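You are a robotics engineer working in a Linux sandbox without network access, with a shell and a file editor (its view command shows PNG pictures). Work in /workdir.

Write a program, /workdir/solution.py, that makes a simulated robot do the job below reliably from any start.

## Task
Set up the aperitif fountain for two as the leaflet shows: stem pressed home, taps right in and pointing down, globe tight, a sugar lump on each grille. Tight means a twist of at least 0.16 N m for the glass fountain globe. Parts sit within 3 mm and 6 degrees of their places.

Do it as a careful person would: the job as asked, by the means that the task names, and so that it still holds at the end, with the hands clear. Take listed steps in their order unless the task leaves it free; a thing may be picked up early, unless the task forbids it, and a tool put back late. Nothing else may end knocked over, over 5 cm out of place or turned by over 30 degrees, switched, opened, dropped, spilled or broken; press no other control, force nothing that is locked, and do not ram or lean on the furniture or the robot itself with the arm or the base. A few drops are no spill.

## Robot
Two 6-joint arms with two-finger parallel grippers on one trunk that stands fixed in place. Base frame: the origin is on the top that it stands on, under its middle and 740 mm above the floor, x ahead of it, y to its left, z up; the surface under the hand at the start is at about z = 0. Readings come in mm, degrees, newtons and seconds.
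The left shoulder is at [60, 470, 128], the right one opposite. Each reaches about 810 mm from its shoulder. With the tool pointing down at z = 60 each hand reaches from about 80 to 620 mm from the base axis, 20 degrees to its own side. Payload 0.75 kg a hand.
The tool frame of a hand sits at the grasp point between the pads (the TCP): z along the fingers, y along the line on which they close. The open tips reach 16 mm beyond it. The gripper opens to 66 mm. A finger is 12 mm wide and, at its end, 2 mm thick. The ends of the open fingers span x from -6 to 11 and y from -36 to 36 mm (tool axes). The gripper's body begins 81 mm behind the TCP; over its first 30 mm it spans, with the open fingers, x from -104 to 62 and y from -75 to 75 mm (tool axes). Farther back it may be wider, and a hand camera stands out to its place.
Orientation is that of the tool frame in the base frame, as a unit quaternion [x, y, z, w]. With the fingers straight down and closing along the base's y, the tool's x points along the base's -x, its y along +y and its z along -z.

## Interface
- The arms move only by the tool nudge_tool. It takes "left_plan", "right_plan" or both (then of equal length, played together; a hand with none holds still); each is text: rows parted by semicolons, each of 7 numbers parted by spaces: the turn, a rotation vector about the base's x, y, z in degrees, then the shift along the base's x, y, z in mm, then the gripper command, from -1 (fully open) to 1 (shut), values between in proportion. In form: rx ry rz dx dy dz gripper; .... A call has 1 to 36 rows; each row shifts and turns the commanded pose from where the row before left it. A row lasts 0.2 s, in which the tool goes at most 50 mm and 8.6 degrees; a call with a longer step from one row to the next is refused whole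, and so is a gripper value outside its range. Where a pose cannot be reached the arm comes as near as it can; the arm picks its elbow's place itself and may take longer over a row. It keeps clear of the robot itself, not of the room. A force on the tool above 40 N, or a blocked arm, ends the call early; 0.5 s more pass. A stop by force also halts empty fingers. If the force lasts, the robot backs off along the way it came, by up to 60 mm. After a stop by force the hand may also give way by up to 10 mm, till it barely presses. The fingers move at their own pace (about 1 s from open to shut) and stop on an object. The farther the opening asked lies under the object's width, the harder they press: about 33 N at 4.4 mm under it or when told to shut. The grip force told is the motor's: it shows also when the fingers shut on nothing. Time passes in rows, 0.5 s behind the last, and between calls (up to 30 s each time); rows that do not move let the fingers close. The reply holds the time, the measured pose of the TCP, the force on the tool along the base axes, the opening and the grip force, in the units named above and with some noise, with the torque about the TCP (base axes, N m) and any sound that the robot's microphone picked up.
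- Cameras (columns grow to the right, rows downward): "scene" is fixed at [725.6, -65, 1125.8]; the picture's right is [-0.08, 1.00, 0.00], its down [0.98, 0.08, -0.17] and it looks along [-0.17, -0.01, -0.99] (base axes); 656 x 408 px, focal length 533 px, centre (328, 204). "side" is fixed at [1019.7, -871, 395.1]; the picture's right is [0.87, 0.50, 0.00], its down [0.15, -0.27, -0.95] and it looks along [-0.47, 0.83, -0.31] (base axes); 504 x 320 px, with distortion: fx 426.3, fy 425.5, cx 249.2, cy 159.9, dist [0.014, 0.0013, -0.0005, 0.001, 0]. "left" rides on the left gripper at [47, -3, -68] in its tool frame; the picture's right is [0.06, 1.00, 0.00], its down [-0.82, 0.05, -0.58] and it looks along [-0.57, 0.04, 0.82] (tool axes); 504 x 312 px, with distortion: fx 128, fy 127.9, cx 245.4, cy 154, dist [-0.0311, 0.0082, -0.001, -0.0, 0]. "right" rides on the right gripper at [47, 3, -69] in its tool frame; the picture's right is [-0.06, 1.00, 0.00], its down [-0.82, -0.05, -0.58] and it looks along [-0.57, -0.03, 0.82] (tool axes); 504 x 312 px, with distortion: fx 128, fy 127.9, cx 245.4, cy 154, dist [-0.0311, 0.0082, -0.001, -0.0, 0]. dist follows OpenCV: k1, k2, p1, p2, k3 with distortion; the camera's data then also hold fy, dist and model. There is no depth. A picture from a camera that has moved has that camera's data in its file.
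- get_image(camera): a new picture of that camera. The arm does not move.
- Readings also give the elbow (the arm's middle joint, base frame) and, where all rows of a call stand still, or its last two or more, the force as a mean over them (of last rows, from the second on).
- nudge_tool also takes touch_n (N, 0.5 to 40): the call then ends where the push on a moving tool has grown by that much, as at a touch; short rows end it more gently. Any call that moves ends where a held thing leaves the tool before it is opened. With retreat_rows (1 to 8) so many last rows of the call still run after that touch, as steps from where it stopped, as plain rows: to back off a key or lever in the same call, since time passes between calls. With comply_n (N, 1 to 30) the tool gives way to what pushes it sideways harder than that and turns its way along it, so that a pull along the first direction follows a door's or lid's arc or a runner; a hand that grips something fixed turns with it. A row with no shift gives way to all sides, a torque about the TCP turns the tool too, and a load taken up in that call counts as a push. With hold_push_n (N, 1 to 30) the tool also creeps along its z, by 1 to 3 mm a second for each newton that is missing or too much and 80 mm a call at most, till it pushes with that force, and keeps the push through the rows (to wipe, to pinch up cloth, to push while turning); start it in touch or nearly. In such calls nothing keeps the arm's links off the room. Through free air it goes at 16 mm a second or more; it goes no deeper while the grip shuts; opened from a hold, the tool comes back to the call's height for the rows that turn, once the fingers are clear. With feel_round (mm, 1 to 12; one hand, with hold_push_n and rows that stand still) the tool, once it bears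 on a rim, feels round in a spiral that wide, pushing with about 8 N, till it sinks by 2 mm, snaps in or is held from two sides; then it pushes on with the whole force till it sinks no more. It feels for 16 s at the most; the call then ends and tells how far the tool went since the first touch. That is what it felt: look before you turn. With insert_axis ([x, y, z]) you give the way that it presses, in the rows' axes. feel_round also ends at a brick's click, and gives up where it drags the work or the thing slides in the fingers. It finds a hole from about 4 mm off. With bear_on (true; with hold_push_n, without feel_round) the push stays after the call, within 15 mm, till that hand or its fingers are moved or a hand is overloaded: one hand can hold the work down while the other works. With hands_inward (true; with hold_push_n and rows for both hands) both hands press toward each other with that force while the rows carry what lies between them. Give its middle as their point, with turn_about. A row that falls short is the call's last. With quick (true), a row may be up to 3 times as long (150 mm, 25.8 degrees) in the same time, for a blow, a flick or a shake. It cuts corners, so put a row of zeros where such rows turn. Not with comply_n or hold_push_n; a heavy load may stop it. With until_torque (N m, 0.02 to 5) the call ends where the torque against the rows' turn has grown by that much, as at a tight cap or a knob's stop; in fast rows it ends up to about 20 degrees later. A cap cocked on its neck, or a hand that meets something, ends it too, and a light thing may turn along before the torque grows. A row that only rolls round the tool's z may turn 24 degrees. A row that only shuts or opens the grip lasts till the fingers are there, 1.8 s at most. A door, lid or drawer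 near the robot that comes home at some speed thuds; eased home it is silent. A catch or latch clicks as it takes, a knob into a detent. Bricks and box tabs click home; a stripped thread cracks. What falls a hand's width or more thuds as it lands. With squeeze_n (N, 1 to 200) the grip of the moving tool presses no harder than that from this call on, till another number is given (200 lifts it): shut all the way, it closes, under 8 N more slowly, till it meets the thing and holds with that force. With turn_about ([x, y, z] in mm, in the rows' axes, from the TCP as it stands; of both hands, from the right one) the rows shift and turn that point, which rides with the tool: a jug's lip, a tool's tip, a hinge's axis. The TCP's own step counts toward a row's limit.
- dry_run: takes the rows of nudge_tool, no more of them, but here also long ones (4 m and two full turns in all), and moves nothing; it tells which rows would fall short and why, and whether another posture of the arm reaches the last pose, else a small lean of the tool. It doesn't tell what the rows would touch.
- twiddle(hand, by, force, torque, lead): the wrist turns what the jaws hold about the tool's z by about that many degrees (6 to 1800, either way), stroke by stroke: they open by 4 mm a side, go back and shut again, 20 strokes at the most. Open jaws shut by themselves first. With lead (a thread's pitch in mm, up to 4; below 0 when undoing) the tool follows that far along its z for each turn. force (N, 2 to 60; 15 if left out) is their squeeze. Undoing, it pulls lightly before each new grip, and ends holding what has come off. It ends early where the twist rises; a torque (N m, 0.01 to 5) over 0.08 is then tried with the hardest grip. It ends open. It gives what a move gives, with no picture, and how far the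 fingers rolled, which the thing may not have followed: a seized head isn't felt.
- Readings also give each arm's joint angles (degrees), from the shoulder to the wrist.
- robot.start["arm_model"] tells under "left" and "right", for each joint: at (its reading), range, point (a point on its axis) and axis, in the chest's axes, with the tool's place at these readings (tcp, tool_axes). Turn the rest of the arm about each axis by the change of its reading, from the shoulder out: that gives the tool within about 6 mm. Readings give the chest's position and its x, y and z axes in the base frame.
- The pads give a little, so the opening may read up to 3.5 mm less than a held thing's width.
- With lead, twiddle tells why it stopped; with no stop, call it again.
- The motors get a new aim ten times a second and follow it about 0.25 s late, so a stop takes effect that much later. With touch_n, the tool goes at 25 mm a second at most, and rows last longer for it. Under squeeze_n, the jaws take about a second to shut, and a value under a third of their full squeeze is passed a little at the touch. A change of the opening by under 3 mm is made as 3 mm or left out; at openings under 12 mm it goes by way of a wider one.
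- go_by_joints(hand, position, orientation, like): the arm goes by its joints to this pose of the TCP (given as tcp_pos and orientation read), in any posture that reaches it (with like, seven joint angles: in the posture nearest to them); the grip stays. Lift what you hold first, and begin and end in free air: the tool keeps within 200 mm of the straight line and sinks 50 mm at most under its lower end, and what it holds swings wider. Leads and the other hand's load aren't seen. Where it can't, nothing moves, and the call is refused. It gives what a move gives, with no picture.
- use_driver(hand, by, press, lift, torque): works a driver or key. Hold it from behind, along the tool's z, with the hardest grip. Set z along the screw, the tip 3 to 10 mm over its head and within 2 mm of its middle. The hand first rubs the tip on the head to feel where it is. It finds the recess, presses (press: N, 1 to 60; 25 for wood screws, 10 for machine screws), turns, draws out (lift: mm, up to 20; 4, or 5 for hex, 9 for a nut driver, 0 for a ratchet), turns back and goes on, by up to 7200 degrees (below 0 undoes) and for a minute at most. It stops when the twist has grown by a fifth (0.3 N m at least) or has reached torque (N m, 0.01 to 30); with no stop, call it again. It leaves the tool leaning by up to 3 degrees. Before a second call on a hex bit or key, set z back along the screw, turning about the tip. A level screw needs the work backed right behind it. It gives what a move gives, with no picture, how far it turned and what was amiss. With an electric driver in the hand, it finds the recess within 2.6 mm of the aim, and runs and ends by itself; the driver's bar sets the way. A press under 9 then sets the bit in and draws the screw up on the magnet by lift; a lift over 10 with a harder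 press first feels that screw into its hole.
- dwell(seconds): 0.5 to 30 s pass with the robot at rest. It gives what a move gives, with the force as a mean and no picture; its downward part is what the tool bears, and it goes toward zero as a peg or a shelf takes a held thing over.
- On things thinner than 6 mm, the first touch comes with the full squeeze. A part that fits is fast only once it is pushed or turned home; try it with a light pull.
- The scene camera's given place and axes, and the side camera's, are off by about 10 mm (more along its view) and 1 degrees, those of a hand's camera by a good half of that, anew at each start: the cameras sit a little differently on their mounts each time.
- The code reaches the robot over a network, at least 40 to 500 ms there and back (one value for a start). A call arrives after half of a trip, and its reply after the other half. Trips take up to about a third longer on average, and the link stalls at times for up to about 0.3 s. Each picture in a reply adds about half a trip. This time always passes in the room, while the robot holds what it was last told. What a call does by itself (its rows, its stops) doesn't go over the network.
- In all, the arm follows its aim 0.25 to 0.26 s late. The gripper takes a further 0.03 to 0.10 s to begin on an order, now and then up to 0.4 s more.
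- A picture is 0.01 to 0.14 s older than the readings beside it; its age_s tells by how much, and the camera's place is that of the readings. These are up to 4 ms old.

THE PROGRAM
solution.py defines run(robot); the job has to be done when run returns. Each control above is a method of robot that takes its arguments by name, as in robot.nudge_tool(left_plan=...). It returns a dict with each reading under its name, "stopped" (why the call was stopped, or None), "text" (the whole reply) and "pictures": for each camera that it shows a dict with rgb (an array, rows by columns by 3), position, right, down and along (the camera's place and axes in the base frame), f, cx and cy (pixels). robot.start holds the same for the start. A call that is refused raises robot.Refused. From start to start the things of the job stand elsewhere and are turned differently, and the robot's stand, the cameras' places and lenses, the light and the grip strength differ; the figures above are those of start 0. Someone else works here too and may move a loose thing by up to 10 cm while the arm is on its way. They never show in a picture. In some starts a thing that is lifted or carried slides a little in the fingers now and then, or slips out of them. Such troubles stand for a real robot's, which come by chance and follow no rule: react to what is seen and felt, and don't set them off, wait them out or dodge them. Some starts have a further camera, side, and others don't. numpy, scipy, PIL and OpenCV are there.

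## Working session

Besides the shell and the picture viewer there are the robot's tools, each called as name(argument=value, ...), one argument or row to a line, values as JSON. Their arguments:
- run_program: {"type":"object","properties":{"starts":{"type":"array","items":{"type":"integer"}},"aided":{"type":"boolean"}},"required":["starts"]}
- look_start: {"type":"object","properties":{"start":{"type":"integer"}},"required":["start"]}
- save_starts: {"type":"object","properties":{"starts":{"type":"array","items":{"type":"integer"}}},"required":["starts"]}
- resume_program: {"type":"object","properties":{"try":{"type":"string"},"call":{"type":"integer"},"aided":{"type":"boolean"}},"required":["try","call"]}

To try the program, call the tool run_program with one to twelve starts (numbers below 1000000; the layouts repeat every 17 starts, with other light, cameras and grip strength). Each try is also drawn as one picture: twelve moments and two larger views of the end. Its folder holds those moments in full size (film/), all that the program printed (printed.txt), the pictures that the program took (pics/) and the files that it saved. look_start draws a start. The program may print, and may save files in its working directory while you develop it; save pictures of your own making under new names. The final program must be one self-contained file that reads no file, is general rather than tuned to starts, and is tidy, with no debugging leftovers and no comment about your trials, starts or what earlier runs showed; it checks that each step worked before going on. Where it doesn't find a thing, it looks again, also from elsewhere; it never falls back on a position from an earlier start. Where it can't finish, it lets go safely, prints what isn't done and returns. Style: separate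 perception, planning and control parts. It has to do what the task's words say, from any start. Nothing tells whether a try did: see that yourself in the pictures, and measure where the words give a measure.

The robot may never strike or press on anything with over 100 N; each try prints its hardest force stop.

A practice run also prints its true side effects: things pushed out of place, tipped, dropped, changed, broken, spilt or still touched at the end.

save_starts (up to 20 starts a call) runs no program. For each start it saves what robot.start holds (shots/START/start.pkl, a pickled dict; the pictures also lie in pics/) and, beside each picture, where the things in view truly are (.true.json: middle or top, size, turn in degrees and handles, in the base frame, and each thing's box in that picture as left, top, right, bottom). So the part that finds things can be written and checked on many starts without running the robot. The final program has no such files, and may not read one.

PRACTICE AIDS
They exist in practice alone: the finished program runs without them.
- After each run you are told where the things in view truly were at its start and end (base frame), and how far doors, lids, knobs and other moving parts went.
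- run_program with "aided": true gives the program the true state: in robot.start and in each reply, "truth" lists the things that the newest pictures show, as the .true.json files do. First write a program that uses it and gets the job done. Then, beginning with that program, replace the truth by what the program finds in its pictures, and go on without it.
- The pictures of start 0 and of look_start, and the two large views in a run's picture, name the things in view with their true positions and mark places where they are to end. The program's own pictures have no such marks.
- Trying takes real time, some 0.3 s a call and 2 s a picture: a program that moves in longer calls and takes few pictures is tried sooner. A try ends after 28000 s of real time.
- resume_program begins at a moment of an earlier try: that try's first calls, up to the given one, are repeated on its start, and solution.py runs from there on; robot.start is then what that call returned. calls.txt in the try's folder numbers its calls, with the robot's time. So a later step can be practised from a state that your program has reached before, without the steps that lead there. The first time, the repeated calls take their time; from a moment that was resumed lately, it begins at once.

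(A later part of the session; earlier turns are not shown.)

```bash
cd /workdir && ls && wc -l src/*.py
```

```text
__pycache__
a1.py
a2.py
ba.py
build.sh
crop.py
d1.py
d2.py
d3.py
dev.py
e1.py
exp
f1.py
f2.py
f3.py
fit1.py
fit2.py
fit3.py
fit4.py
fit5.py
fit6.py
fit_finger.py
g1.py
g2.py
g3.py
g4.py
g5.py
g6.py
g7.py
g8.py
gb.py
gb2.py
gb3.py
gb4.py
gb5.py
gl1.py
gl2.py
gl3.py
gl4.py
h1.py
h2.py
h3.py
k1.py
k2.py
k3.py
k4.py
keyviews.pkl
ky.py
lg.py
m1.py
ov.py
parts_dev.py
pics
pr.py
pr2.py
pr3.py
pr4.py
pr5.py
pr6.py
rect.py
rf.py
rg.py
rl.py
rp.py
rq.py
rq2.py
rq3.py
runs
sc.py
shapes_dev.py
shots
solution.py
src
src_ctx10
src_ctx11
src_ctx12
src_ctx13
src_ctx4
src_ctx6
src_ctx7
src_ctx9
st.py
start0
sub.py
t1.py
t10.py
t11.py
t12.py
t2.py
t3.py
t4.py
t5.py
t6.py
t7.py
t8.py
t9.py
tools_show.py
tr.sh
v
zz.py
   137 src/01_geometry.py
    69 src/02_arm.py
   161 src/03_shape.py
   108 src/04_parts.py
   203 src/04_parts2.py
   261 src/05_picture.py
   219 src/06_belief.py
   101 src/07_search.py
    42 src/07_search2.py
   193 src/08_room.py
   132 src/09_space.py
   265 src/10_grasp.py
   221 src/11_hand.py
   665 src/12_job.py
   129 src/kin0.py
  2906 total
```

```bash
cd /workdir && cat src/12_job.py
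```

```text
class Scout:
    """Brings the cameras to where they show what has to be known."""

    PARTS = (GRILLE, GRILLE, STEM, GLOBE, TAP, TAP, GLASS, GLASS, LUMP, LUMP, KEY, KEY)     # the plainest first
    GUESSED = [3, 3, 4, 8, 8, 8]

    def __init__(self, robot):
        self.robot = robot
        self.room = Room(robot.start)
        self.hands = {}
        self.hands.update((side, Hand(robot, self.room, side, self.hands)) for side in SIDES)
        self.plinth, self.parts, self.seats = None, [], []

    def photograph(self, camera):
        return Picture(camera, self.robot.get_image(camera=camera)["pictures"][camera])

    def look(self, camera, bodies=None):
        picture = self.photograph(camera)
        self.room.see(picture, bodies)
        return picture

    def park(self, *sides):
        for hand in (self.hands[side] for side in sides):
            if np.abs(hand.linkage.joints - Hand.PARKED).max() > 10:
                hand.travel(Hand.PARKED + hand.linkage.offsets)

    def view(self, side, point, reach, earlier=(), **options):
        """Brings a hand's camera to see a point; gives its line of sight."""
        posture, line = plan_view(self.room, side, point, reach, earlier, **options)
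        if posture is None:
            raise Trouble(f"the {side} camera finds no place to look from")
        self.hands[side].travel(posture)
        return line

    def outlooks(self):
        """Pictures of the whole table: from the fixed camera, then from above one area after the other."""
        self.park(*SIDES)
        yield self.look("scene")
        for x, y in itertools.product((560, 370), (330, -330, 110, -110)):
            side = SIDES[int(y < 0)]
            self.park(OTHER[side])
            self.view(side, np.array([x, y, 0.0]), 230)
            yield self.look(side)

    def loose(self, kind=None):
        """The parts that are not in a seat."""
        seated = [seat.part for seat in self.seats]
        return [part for part in self.parts if part not in seated and kind in (None, part.kind)]

    def survey(self):
        """Moves the arms out of the view, and finds all that lies on the table."""
        room = self.room
        for hand in self.hands.values():
            hand.command_directly(Hand.PARKED)
        for side in SIDES:
            if not any(room.calibrate_mount(self.photograph(side)) for _ in range(3)):
                raise Trouble(f"the {side} camera does not show its fingers")
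        picture = self.photograph("scene")
        finder = Finder(room, picture)
        room.front = finder.table_front()
        for kind, pose in finder.flat_things(BOARDS, 2):
            room.add(kind, pose, ROUGHLY_FLAT)
        self.plinth = room.add(PLINTH, np.eye(4), ROUGHLY_FLAT)
        self.find_plinth(itertools.chain([picture], self.outlooks()))
        for side in SIDES:
            self.look(side)
        finder = Finder(room, picture)
        leaflet = finder.leaflet()
        if leaflet is not None:
            room.add(LEAFLET, leaflet, np.zeros(6))
        room.clutter = finder.clutter()
        self.parts = [room.add(kind, np.eye(4), np.zeros(6)) for kind in self.PARTS]
        self.guess_parts(picture)

    def find_plinth(self, pictures):
        """Finds the plinth in one of some pictures: anywhere while it is bare, else near where it was."""
        plinth, former, laden = self.plinth, self.plinth.pose(), any(seat.part for seat in self.seats)
        for picture in pictures:
            plinth.known = False
            finder = Finder(self.room, picture)
            for pose in [finder.moved(plinth)] if laden else [pose for _, pose in finder.flat_things([PLINTH], 1)]:
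                plinth.reset(None, pose, [6, 6, *ROUGHLY_FLAT[2:]] if laden else ROUGHLY_FLAT)
                plinth.known = True
                self.room.see(picture)
                if picture.matches[plinth] > 0.45 and picture.inside(picture.project(apply(plinth.pose(), plinth.shape.hull))).mean() > 0.8:
                    return
                plinth.reset(None, former, ROUGHLY_FLAT)
            plinth.known = laden
        raise Trouble("the plinth is nowhere to be seen")

    def guess_parts(self, picture, first=None, shunned=()):
        """Assigns the parts that have not been seen from close by to what a picture shows."""
        unsure = sorted((part for part in self.loose() if not part.inspected), key=lambda part: part is not first)
        for part in unsure:
            part.known = False
        finder = Finder(self.room, picture)
        for part in unsure:
            pose = finder.part(part.kind, shunned if part is first else ())
            if pose is not None:
                self.room.lay(part, pose, self.GUESSED)

    def fit(self, part, views, tumbled=False):
        """Fits a part that lies about where it is believed to be; tells whether it is there."""
        part.known = False
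        views = [(picture, [b for b in blockers if b[0] is not part.shape]) for picture, blockers in views]
        pose, match, _ = fit_lying(part.kind, self.room.under(part.middle()), views, 12 if part.shape.radius > 25 else 21, tumbled)
        part.inspected = match > part.kind.least_match and tinge(part.kind, pose, views) > 0.4 and self.room.has_room(part.kind, pose)
        part.known = True
        if part.inspected:
            self.room.lay(part, pose, [1.5] * 3 + [3] * 3)
            self.room.see(views[-1][0], [part])
            part.inspected = part.match is None or part.match > 0.7 * part.kind.least_match
        return part.inspected

    def inspect(self, part):
        """Looks at a part from close by and from two sides; gives the pictures."""
        room, side, size = self.room, SIDES[int(part.middle()[1] < 0)], part.shape.radius
        landmark, lines, taken = room.landmark(part.middle()), [Z] * part.shape.glassy, []
        self.park(OTHER[side])
        part.known = False
        room.suspect.append((Balls(room.under(part.middle())[None], np.array([min(2 * size, 110)])), np.eye(4)))
        for _ in range(2):
            lines.append(self.view(side, part.middle(), 80 + 1.1 * size, lines, but=part))
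            picture = self.look(side)
            taken.append((picture, inverse(landmark.pose()) @ picture.pose, room.blockers(side)))
        for picture, pose, _ in taken:
            picture.pose = landmark.pose() @ pose
        views = [(picture, blockers) for picture, _, blockers in taken]
        if self.fit(part, views, tumbled=True):
            for other in self.loose():
                if other.known and not other.inspected and norm(other.middle() - part.middle()) < 40 + size + other.shape.radius:
                    self.fit(other, views)
                    other.inspected = False
        return taken[0][0]

    def locate(self, part):
        """Makes sure of where a loose part is, and seeks it all over the table if it is not where it was."""
        outlooks, shunned = self.outlooks(), []
        for _ in range(16):
            if part.known:
                close_up, spot = self.inspect(part), part.middle()
                if part.inspected:
                    return self.room.suspect.clear()
                shunned.append(spot)
                part.known = False
                pose = Finder(self.room, close_up).part(part.kind, shunned[:-1], spot) if len(shunned) % 2 else None
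            else:
                picture = next(outlooks, None)
                if picture is None:
                    break
                if picture.camera == "scene":
                    self.guess_parts(picture, part, shunned)
                pose = None if part.known else Finder(self.room, picture).part(part.kind, shunned)
            if pose is not None:
                self.room.lay(part, pose, self.GUESSED)
        raise Trouble(f"a {part.kind.name} is nowhere to be seen")


class Worker(Scout):
    """Takes, carries and fits single things."""

    PECKS = [np.zeros(3), np.zeros(3), *circle(1.2, 5)[[0, 2, 4, 1, 3]], *circle(2.4, 8)[[0, 3, 6, 1, 4, 7, 2, 5]]]

    def grasp(self, part, transfer):
        """Shuts a hand on a part."""
        hand = self.hands[transfer.side]

        def behind(back):
            return part.pose() @ transfer.alike @ transfer.grip @ shift(-back * Z)

        def make_sure():
            part.loosen([0.7] * 3 + [0.5] * 3, shift(part.middle()))
            self.look(hand.side)
            fountain = [self.plinth] + [seat.part for seat in self.seats if seat.part]
            return part.seen() or part in fountain[1:] and any(body.seen() for body in fountain)

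        self.park(OTHER[hand.side])
        hand.opening = transfer.opening
        hand.travel(behind(BACK_OFF))
        if not make_sure():
            raise Trouble(f"the {part.kind.name} is not where it was")
        hand.glide(behind(18))
        if make_sure():
            hand.settle(behind(18), 1.3, transfer.middle, np.diag([1, 1, 0.3]) @ inverse(behind(0))[:3, :3])
            hand.glide(behind(0), 6)
            if hand.settle(behind(0), 1.5, transfer.middle, tries=3) < 3.5:
                hand.set_jaws(0, FITS[part.kind].squeeze)
                if abs(hand.tool.gap + 1 - transfer.width) < 3.5:
                    return hand
        hand.set_jaws(transfer.opening)
        hand.back_off()
        raise Trouble(f"the fingers did not get hold of the {part.kind.name} as planned")

    def take(self, part, transfer):
        """Shuts a hand on a part, which the pads line up and which then goes with them."""
        hand = self.grasp(part, transfer)
        pinch, planned = hand.tool.pose() @ shift(transfer.middle), transfer.grip @ shift(transfer.middle)
        hand.pinch, hand.roll, hand.match = transfer.middle, transfer.roll, 0.0
        self.hold(hand, part, slid(pinch @ inverse(planned), part.pose() @ transfer.alike, pinch, hand.roll))
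        return hand

    def hold(self, hand, part, pose):
        """Notes that a part has newly come to lie in a hand."""
        part.reset(hand.tool, pose, [0.3, 0.4, 0.3, 1.4, 1, 1.4], hand.pads())
        self.allow_slip(hand, part, 1.2)

    def allow_slip(self, hand, part, share):
        """Allows for a part's sliding, turning and rolling between the pads."""
        part.loosen(share * np.array([1, 0.1, 1, 0.5, 2, 0.5]), hand.pads())
        if hand.roll.any():
            part.loosen([0, 0, 0, 0, 0, 2 * share ** 2], frame(place(hand.pads()), part.pose()[:3, :3] @ hand.roll, hand.pads()[:3, 1]))

    def lift(self, part, transfer):
        hand = self.take(part, transfer)
        hand.weight = FITS[part.kind].weight
        hand.glide(shift(transfer.lift) @ hand.tool.pose(), 14, free=False)
        self.check_hold(hand, part, most_turn=180)
        return hand

    def check_hold(self, hand, part, across=False, most_turn=14):
        """Sees how a part lies in the fingers, where it may have slid; gives the pictures.

        How far it is from the hand's own camera is best told by the other hand's, which looks across.
        """
        if hand.tool.gap < 3:
            raise Trouble(f"the {part.kind.name} slipped out of the fingers")
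        self.allow_slip(hand, part, 1)
        before, pictures = part.local, [self.look(hand.side)]
        if across:
            line = part.middle() - place(pictures[0].pose)
            part.loosen([0, 0, 50 / part.shape.radius, 0, 0, 0], frame(place(hand.pads()), line, hand.pads()[:3, 1]))
            pictures.append(self.look(OTHER[hand.side]))
        if not all(picture.shows(part) for picture in pictures) or pictures[0].matches[part] < hand.match - 0.12:
            self.refit_held(hand, part, pictures)
        hand.match = pictures[0].matches[part] if pictures[0].shows(part) else hand.match
        if distance(part.local, before)[1] > most_turn:
            raise Trouble(f"the {part.kind.name} has turned in the fingers")
        return pictures

    def refit_held(self, hand, part, pictures):
        """Seeks a part all over the pads, and takes the new fit if it is clearly the better one."""
        for picture in pictures:
            picture.pose = self.room.cameras[picture.camera].pose()
        views = [(picture, self.room.blockers(picture.camera, part)) for picture in pictures]
        pose, match, merit = fit_held(part, hand.pads(), hand.roll, views)
        pose = slid(part.pose(), pose, hand.pads(), hand.roll)
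        needed = polish(part.kind, part.pose(), views, STILL)[2] + 0.06 + distance(pose, part.pose())[1] / 150
        if match > part.kind.least_match and merit > needed:
            self.hold(hand, part, pose)
            for picture in pictures:
                self.room.see(picture, [part])

    def let_go(self, hand, part, host):
        hand.weight = 0
        hand.relax()
        part.reset(host, part.pose(), [1] * 3 + [2] * 3, shift(part.middle()))
        hand.set_jaws(opening_for(hand.tool.gap + 1, False))
        self.make_way(hand)
        hand.back_off()

    def make_way(self, hand, turns=np.eye(4)[None]):
        """Parks the other arm if a hand would come near it, as it goes through some turns and backs off."""
        space = Space(self.room, hand.side, self.room.bodies)
        poses = (turns @ hand.tool.pose())[:, None] @ shift(-np.outer([0, BACK_OFF / 2, BACK_OFF], Z))
        if space.slack(space.postures(poses), Tool.OPEN).min() < 8:
            self.park(OTHER[hand.side])

    def put_down(self, hand, part, goal=None):
        """Lays a held part down: in a pose, or else on any free spot."""
        if goal is None:
            goal, alike = plan_laying_down(self.room, hand.side, part)
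            if goal is None:
                raise Trouble(f"there is no room for the {part.kind.name}")
            self.hold(hand, part, part.pose() @ alike)
        hand.travel(shift(25 * Z) @ goal @ inverse(part.local), 30)
        self.check_hold(hand, part)
        hand.glide(shift(7 * Z) @ goal @ inverse(part.local), 6)
        hand.press(shift(-6 * Z) @ goal @ inverse(part.local), Z, hand.pinch, 1.5)
        self.let_go(hand, part, self.room.landmark(part.middle()))
        part.inspected = False

    def line_up(self, hand, part, seat, height, aside=0, tolerance=0.7):
        fit = FITS[part.kind]
        weights = (np.eye(3) - 0.75 * np.outer(fit.way, fit.way)) @ inverse(seat.pose())[:3, :3]
        hand.settle(seat.holding(part, height, aside), tolerance, apply(part.local, fit.tip), weights, 5)

    def watch(self, hand, part, seat, lines):
        """Brings the other hand's camera to see the mouth of a seat across some earlier lines of sight."""
        fit = FITS[part.kind]
        mouth = apply(seat.pose(), fit.tip + fit.way * (fit.depth + 8))
        own = mouth - place(self.room.cameras[hand.side].pose())
        lines.append(self.view(OTHER[hand.side], mouth, 115, [seat.way(), (lines or [own])[-1]], keep_off=22, but=part))

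    def measure(self, hand, part, seat, lines):
        """Sees a held part and the plinth with both hands' cameras, if need be from elsewhere."""
        for left in (2, 1, 0):
< truncated lines 299-361 >
...nth, force = self.take(self.plinth, transfer), self.plinth, 5
        hand.push_point, hand.weight = hand.pinch, FITS[PLINTH].weight
        for _ in range(12):
            before, rest = plinth.pose(), difference(transfer.goal, plinth.pose()) * [1, 1, 0, 0, 0, 1]
            size = max(norm(rest[:2]), 2 * abs(rest[5]))
            if size < 7 or hand.tool.gap > transfer.width + 4.5:
                break
            step = rest * min(1, 25 / size)
            hand.push = force * rest[:3] / size
            hand.glide(flattened(nudged(before, step)) @ inverse(plinth.local), 8, free=False)
            plinth.loosen([1, 1, 1, 1, 1, 5], plinth.pose() @ shift(32 * Z))
            self.look(hand.side)
            force += 3 * (distance(plinth.pose(), before)[0] < 0.6 * norm(step[:2]))
        self.release_plinth(hand)

    def release_plinth(self, hand):
        hand.weight = 0
        hand.relax()
        hand.set_jaws(opening_for(hand.tool.gap))
        self.plinth.reset(None, flattened(self.plinth.pose()), [4, 4, 0.3, 0.1, 0.1, 5])
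        self.look(hand.side)
        hand.back_off()
        self.look(hand.side)

    def stroke(self, hand, seat, start, sweep, limits):
        """Turns a hand clockwise about a seat, till the twist passes the limit of a piece of the way or the grip slips.

        Gives the twists that were read, and the postures that lead back.
        """
        arc = hand.postures(seat.turns(sweep, 3) @ start)
        twists, gap = [], hand.tool.gap
        for first in range(1, len(arc) - 2, 3):
            hand.follow(arc[first:first + 3], 18, free=False)
            twists.append(hand.reply[hand.side + "_ft_torque"][2])
            if hand.tool.gap < gap - 2.5 or len(twists) > 1 and np.all(twists[-2:] > limits[len(twists) - 2:len(twists)]):
                break
        hand.relax()
        return np.array(twists), arc[3 * len(twists)::-1]

    def screw(self, globe, seat):
        """Turns the globe down its stud, stroke by stroke, till it resists with more than the twist asked for.

        The first stroke is made with open fingers, to learn what the joints' friction adds to the twist.
        The grip is light, so that the fountain does not rock, and the other hand's camera watches the plinth.
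        """
        at, choices = seat.pose() @ shift(3 * Z), grips(GLOBE)
        plans = {side: plan_stroke(Space(self.room, side, [globe], alone=True), at, choices.poses, 0 * Z, choices.costs) for side in SIDES}
        side = max(SIDES, key=lambda side: plans[side][1])
        hand, (grip, sweep) = self.hands[side], plans[side]
        if sweep < 27:
            raise Trouble("no hand can turn the globe")
        self.park(OTHER[side])
        hand.opening = Tool.OPEN
        hand.travel(at @ grip @ shift(-BACK_OFF * Z))
        self.room.suspect.append(Space(self.room, side).swept(seat.turns(sweep, 12) @ at @ grip))
        with contextlib.suppress(Trouble):
            self.view(OTHER[side], apply(at, 10 * Z), 150, [Z], keep_off=22, but=globe)
        self.room.suspect.clear()
        self.look(OTHER[side])
        free, shown, turned = [], [], 0
        while True:
            globe.loosen([0.2, 0.2, 1, 0.2, 0.2, 0])
            self.look(side)
            start = seat.pose() @ shift(Z * seat.height(globe)) @ grip
            hand.glide(start, 25)
            hand.settle(start, 1.5)
            if free:
                hand.set_jaws(0, 13 + max(0, turned - 1250) / 40)
            limits = np.quantile(free, 0.3, 0) + TIGHT if free else np.full(sweep // 9, np.inf)
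            twists, way_back = self.stroke(hand, seat, start, sweep, limits)
            hand.set_jaws(Tool.OPEN)
            turned += 9 * len(twists) * bool(free)
            excess = (twists - limits[:len(twists)])[-2:]
            tight = np.sum(excess > 0) == 2 and (seat.height(globe) < 2 or turned > 1000)
            if self.plinth_moved(OTHER[side], shown, 5 if excess.max() > -TIGHT / 2 else 1.5) or tight or turned > 2200:
                break
            free += [twists] * (len(twists) == len(limits))
            hand.follow(way_back, 30)
        self.make_way(hand)
        hand.back_off()
        if not tight:
            raise Trouble("the globe did not get tight")

    def plinth_moved(self, camera, shown, doubt):
        """Whether the plinth has left its place, which is in some doubt; shown lists how well a camera has shown it there."""
        before = self.plinth.pose()
        self.plinth.loosen([doubt, doubt, 0, 0, 0, doubt])
        shown.append(self.look(camera).matches[self.plinth])
        return shown[-1] < 0.65 * shown[0] or distance(self.plinth.pose(), before)[0] > 5


class Job(Worker):
    """Does the steps of the leaflet in their order, checks each, and mends what goes wrong."""

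    MOST_TROUBLES, MOST_MENDINGS, MOST_DRAGS = 16, 4, 4

    def __init__(self, robot):
        super().__init__(robot)
        self.plinth_placed = self.reviewed = False
        self.drags = 0

    def prepare(self):
        self.survey()
        for kind, host, places in STEPS:
            self.seats += [Seat(kind, body, local, FITS[kind].thread) for body in self.room.of_kind(host) for local in places]

    def place_plinth(self):
        self.drags += 1
        transfer = plan_plinth(self.room, self.plinth) if self.drags <= self.MOST_DRAGS else None
        if transfer:
            self.drag(transfer)
            if (self.plinth.match or 0) < 0.55:
                self.recover()
        self.plinth_placed = not transfer

    def choose(self, seats):
        """The part that is to go next toward one of the open seats of a step, that seat, and the transfer."""
        parts = self.loose(seats[0].kind)
        for part in parts:
            if not part.inspected:
                self.locate(part)
        return plan_pairing(self.room, parts, seats)

    def fill(self, part, seat, transfer):
        """Takes a part to a seat, or lays it down where that is easier next time."""
        part.inspected = False
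        if not transfer.side:
            raise Trouble(f"no hand can take the {part.kind.name} to its place")
        if transfer.detour:
            return self.put_down(self.lift(part, transfer), part, transfer.goal)
        hand = self.lift(part, transfer)
        seat.part = None
        cost, _, alike = plan_leaving(self.room, hand.side, part, seat.pose()[None], approach(seat))
        if cost > transfer.cost + 5:
            return self.put_down(hand, part)
        sweep = 0
        if part.kind is GLOBE:
            grip, sweep = plan_stroke(Space(self.room, hand.side, alone=True), seat.pose(), inverse(part.local)[None], approach(seat))
            alike = inverse(grip @ part.local) if sweep else alike
        self.hold(hand, part, part.pose() @ alike)
        snapped = self.insert(hand, part, seat)
        if sweep > 8:
            self.make_way(hand, seat.turns(min(sweep, 45), 9))
            hand.push = -2 * Z
            self.stroke(hand, seat, hand.tool.pose(), min(sweep, 45), np.full(5, np.inf))
        self.leave(hand, part, seat, snapped)

    def leave(self, hand, part, seat, snapped=False):
        """Lets go of a part in its seat, and checks how it sits."""
        seat.part, part.inspected = part, True
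        self.let_go(hand, part, seat.host)
        self.confirm(seat, snapped)

    def confirm(self, seat, snapped=False):
        """Checks from several sides how a part sits; the seat is done if it sits as it should."""
        part, fit, lines = seat.part, FITS[seat.kind], []
        lengthwise, tilt, spin = (0.3, 0.3, 0.3) if snapped else (2.5 if fit.deep else 0.4, 1, 2.5)
        sigma = np.where([*fit.way, *fit.way], [lengthwise] * 3 + [spin] * 3, [fit.play] * 3 + [tilt] * 3)
        part.reset(seat.host, seat.pose() @ shift(fit.way * seat.unscrewed), sigma, seat.pose())
        sightings, seat.done = 0, False
        for count, side in enumerate(SIDES * 2):
            if count > 1:
                lines.append(self.view(side, part.middle(), 100 + part.shape.radius, [Z, *lines], keep_off=22, but=part))
            sightings += self.look(side).shows(part)
            if sightings > 1 and seat.holds(part):
                break
        if not sightings:
            seat.part, part.known, part.inspected = None, False, False
        elif seat.kind is KEY:
            self.gauge_spin(part, seat)
        seat.done = bool(sightings) and seat.holds(part) and not seat.unscrewed

    def gauge_spin(self, key, seat):
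        """Sees from above how a key is turned, for it spins freely in its tap."""
        for side in SIDES if key.middle()[1] > 0 else SIDES[::-1]:
            self.park(OTHER[side])
            self.view(side, key.middle(), 100, keep_off=18, but=key, square_to=seat.pose()[:3, 0])
            views = [(self.look(side), self.room.blockers(side, key))]
            pose, match, _ = max((polish(KEY, key.pose() @ turn(Z, angle), views, SPUN) for angle in range(-90, 90, 6)), key=lambda fit: fit[2])
            if match > KEY.least_match + 0.05:
                return key.reset(seat.host, min(pose @ KEY.alike, key=lambda alike: distance(alike, seat.pose())[1]), SPUN / [1, 1, 1, 1, 1, 8])

    def review(self):
        """Looks over the fountain from both sides, and checks again the keys and each part that does not show in its place."""
        seats, pictures, lines = [seat for seat in self.seats if seat.done], [], [Z]
        for seat in seats:
            play, spin = FITS[seat.kind].play, 3 * (seat.kind is LUMP)
            seat.part.loosen([1.2, 0, 0, 0, 0, 0] if seat.kind is TAP else [play, play, play / 3, play, play, spin], seat.pose())
        for side in SIDES:
            self.park(OTHER[side])
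            lines.append(self.view(side, apply(self.plinth.pose(), 130 * Z), 170, lines, keep_off=30))
            pictures.append(self.look(side))
            if not any(pictures[-1].shows(body) for body in (self.plinth, seats[0].part)):
                raise Trouble("the fountain is not where it was")
        for seat in reversed(seats):
            if seat.kind is KEY or not (any(picture.shows(seat.part) for picture in pictures) and seat.holds(seat.part)):
                if not any(other.part and other.rests_on(seat) for other in self.seats):
                    self.confirm(seat)
        self.reviewed = True

    def mend(self, seat):
        """Goes on with a part that is in its seat but not home."""
        part, fit = seat.part, FITS[seat.kind]
        if seat.unscrewed and seat.holds(part):
            self.screw(part, seat)
            seat.unscrewed, seat.done = 0, True
            return
        seat.mendings += 1
        if seat.mendings > 1:
            self.confirm(seat)
            if not seat.part or seat.holds(part):
                return
        if seat.mendings > self.MOST_MENDINGS:
            raise Trouble(f"the {part.kind.name} does not sit right")
        within = seat.height(part) < fit.inside and fit.deep and not fit.thread and norm(seat.aside(part)) < 3
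        way = seat.way() * (3 if within else fit.depth + 9)
        transfer = plan_either(self.room, part, seat.pose(), way, way, loose=False)
        if not transfer.side:
            raise Trouble(f"no hand can get at the {part.kind.name}")
        if not within:
            return self.fill(part, seat, transfer)
        hand = self.take(part, transfer)
        self.leave(hand, part, seat, self.press_home(hand, part, seat))

    def empty(self, hand):
        """Lays down what a hand holds, or notes where it may have fallen."""
        hand.relax()
        part = self.room.held_by(hand.side)
        if part is self.plinth:
            self.release_plinth(hand)
        elif part and hand.tool.gap < 3:
            self.room.lay(part, shift(self.room.under(part.middle())) @ lying_poses(part.kind, 360)[0], self.GUESSED)
            hand.weight, self.reviewed = 0, False
        elif part:
            self.park(OTHER[hand.side])
            seat = min((seat for seat in self.seats if seat.kind is part.kind), key=lambda seat: norm(seat.offset(part)))
            if seat.height(part) < FITS[part.kind].inside and norm(seat.aside(part)) < 3:
                return self.leave(hand, part, seat)
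            if norm(seat.offset(part)) < norm(approach(seat)):
                hand.glide(shift(approach(seat) - seat.way() * seat.height(part)) @ hand.tool.pose(), 6, free=False)
            self.put_down(hand, part)
        elif hand.opening == 0:
            hand.set_jaws(Tool.OPEN)
            hand.back_off()

    def recover(self):
        """Empties the hands, takes them out of the way, and sees whether the plinth is where it was."""
        for hand in self.hands.values():
            self.empty(hand)
        self.park(*SIDES)
        self.plinth.loosen([3, 3, 0, 0, 0, 1.5])
        if self.look("scene").matches[self.plinth] < 0.5:
            self.find_plinth(self.outlooks())

    def advance(self):
        """Does the next thing that is to be done; tells whether there was any."""
        undone = [seat for seat in self.seats if not seat.done]
        seats = [seat for seat in undone if seat.kind is undone[0].kind]
        begun = [seat for seat in seats if seat.part]
        if not self.plinth_placed:
            self.place_plinth()
        elif not self.reviewed and not begun and all(seat.kind is GLOBE for seat in seats):
            self.review()
        elif seats:
            self.reviewed = self.reviewed and seats[0].kind is GLOBE and not begun
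            self.mend(begun[0]) if begun else self.fill(*self.choose(seats))
        else:
            return False
        return True

    def withdraw(self):
        """Leaves with empty hands: what cannot be laid on a free spot is lowered where it is."""
        for hand in self.hands.values():
            with contextlib.suppress(Trouble):
                self.empty(hand)
            part = self.room.held_by(hand.side)
            with contextlib.suppress(Trouble):
                if part:
                    hand.press(shift(-Z * apply(part.pose(), part.shape.hull)[:, 2].min()) @ hand.tool.pose(), Z, hand.pinch, 1.5, lead=8)
                    self.let_go(hand, part, None)
        for side in SIDES:
            with contextlib.suppress(Trouble):
                self.park(side)

    def run(self):
        troubled = False
        for _ in range(self.MOST_TROUBLES):
            try:
                if not self.seats:
                    self.prepare()
                elif troubled:
                    self.recover()
                while self.advance():
                    pass
                break
            except Trouble as trouble:
                print(f"Trouble: {trouble}.")
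                troubled = True
        self.withdraw()
        undone = [seat.kind.name for seat in self.seats if not seat.done] if self.seats else ["everything"]
        print("Not done: " + ", ".join(undone) + "." if undone else "The fountain is set up.")


def run(robot):
    Job(robot).run()
```

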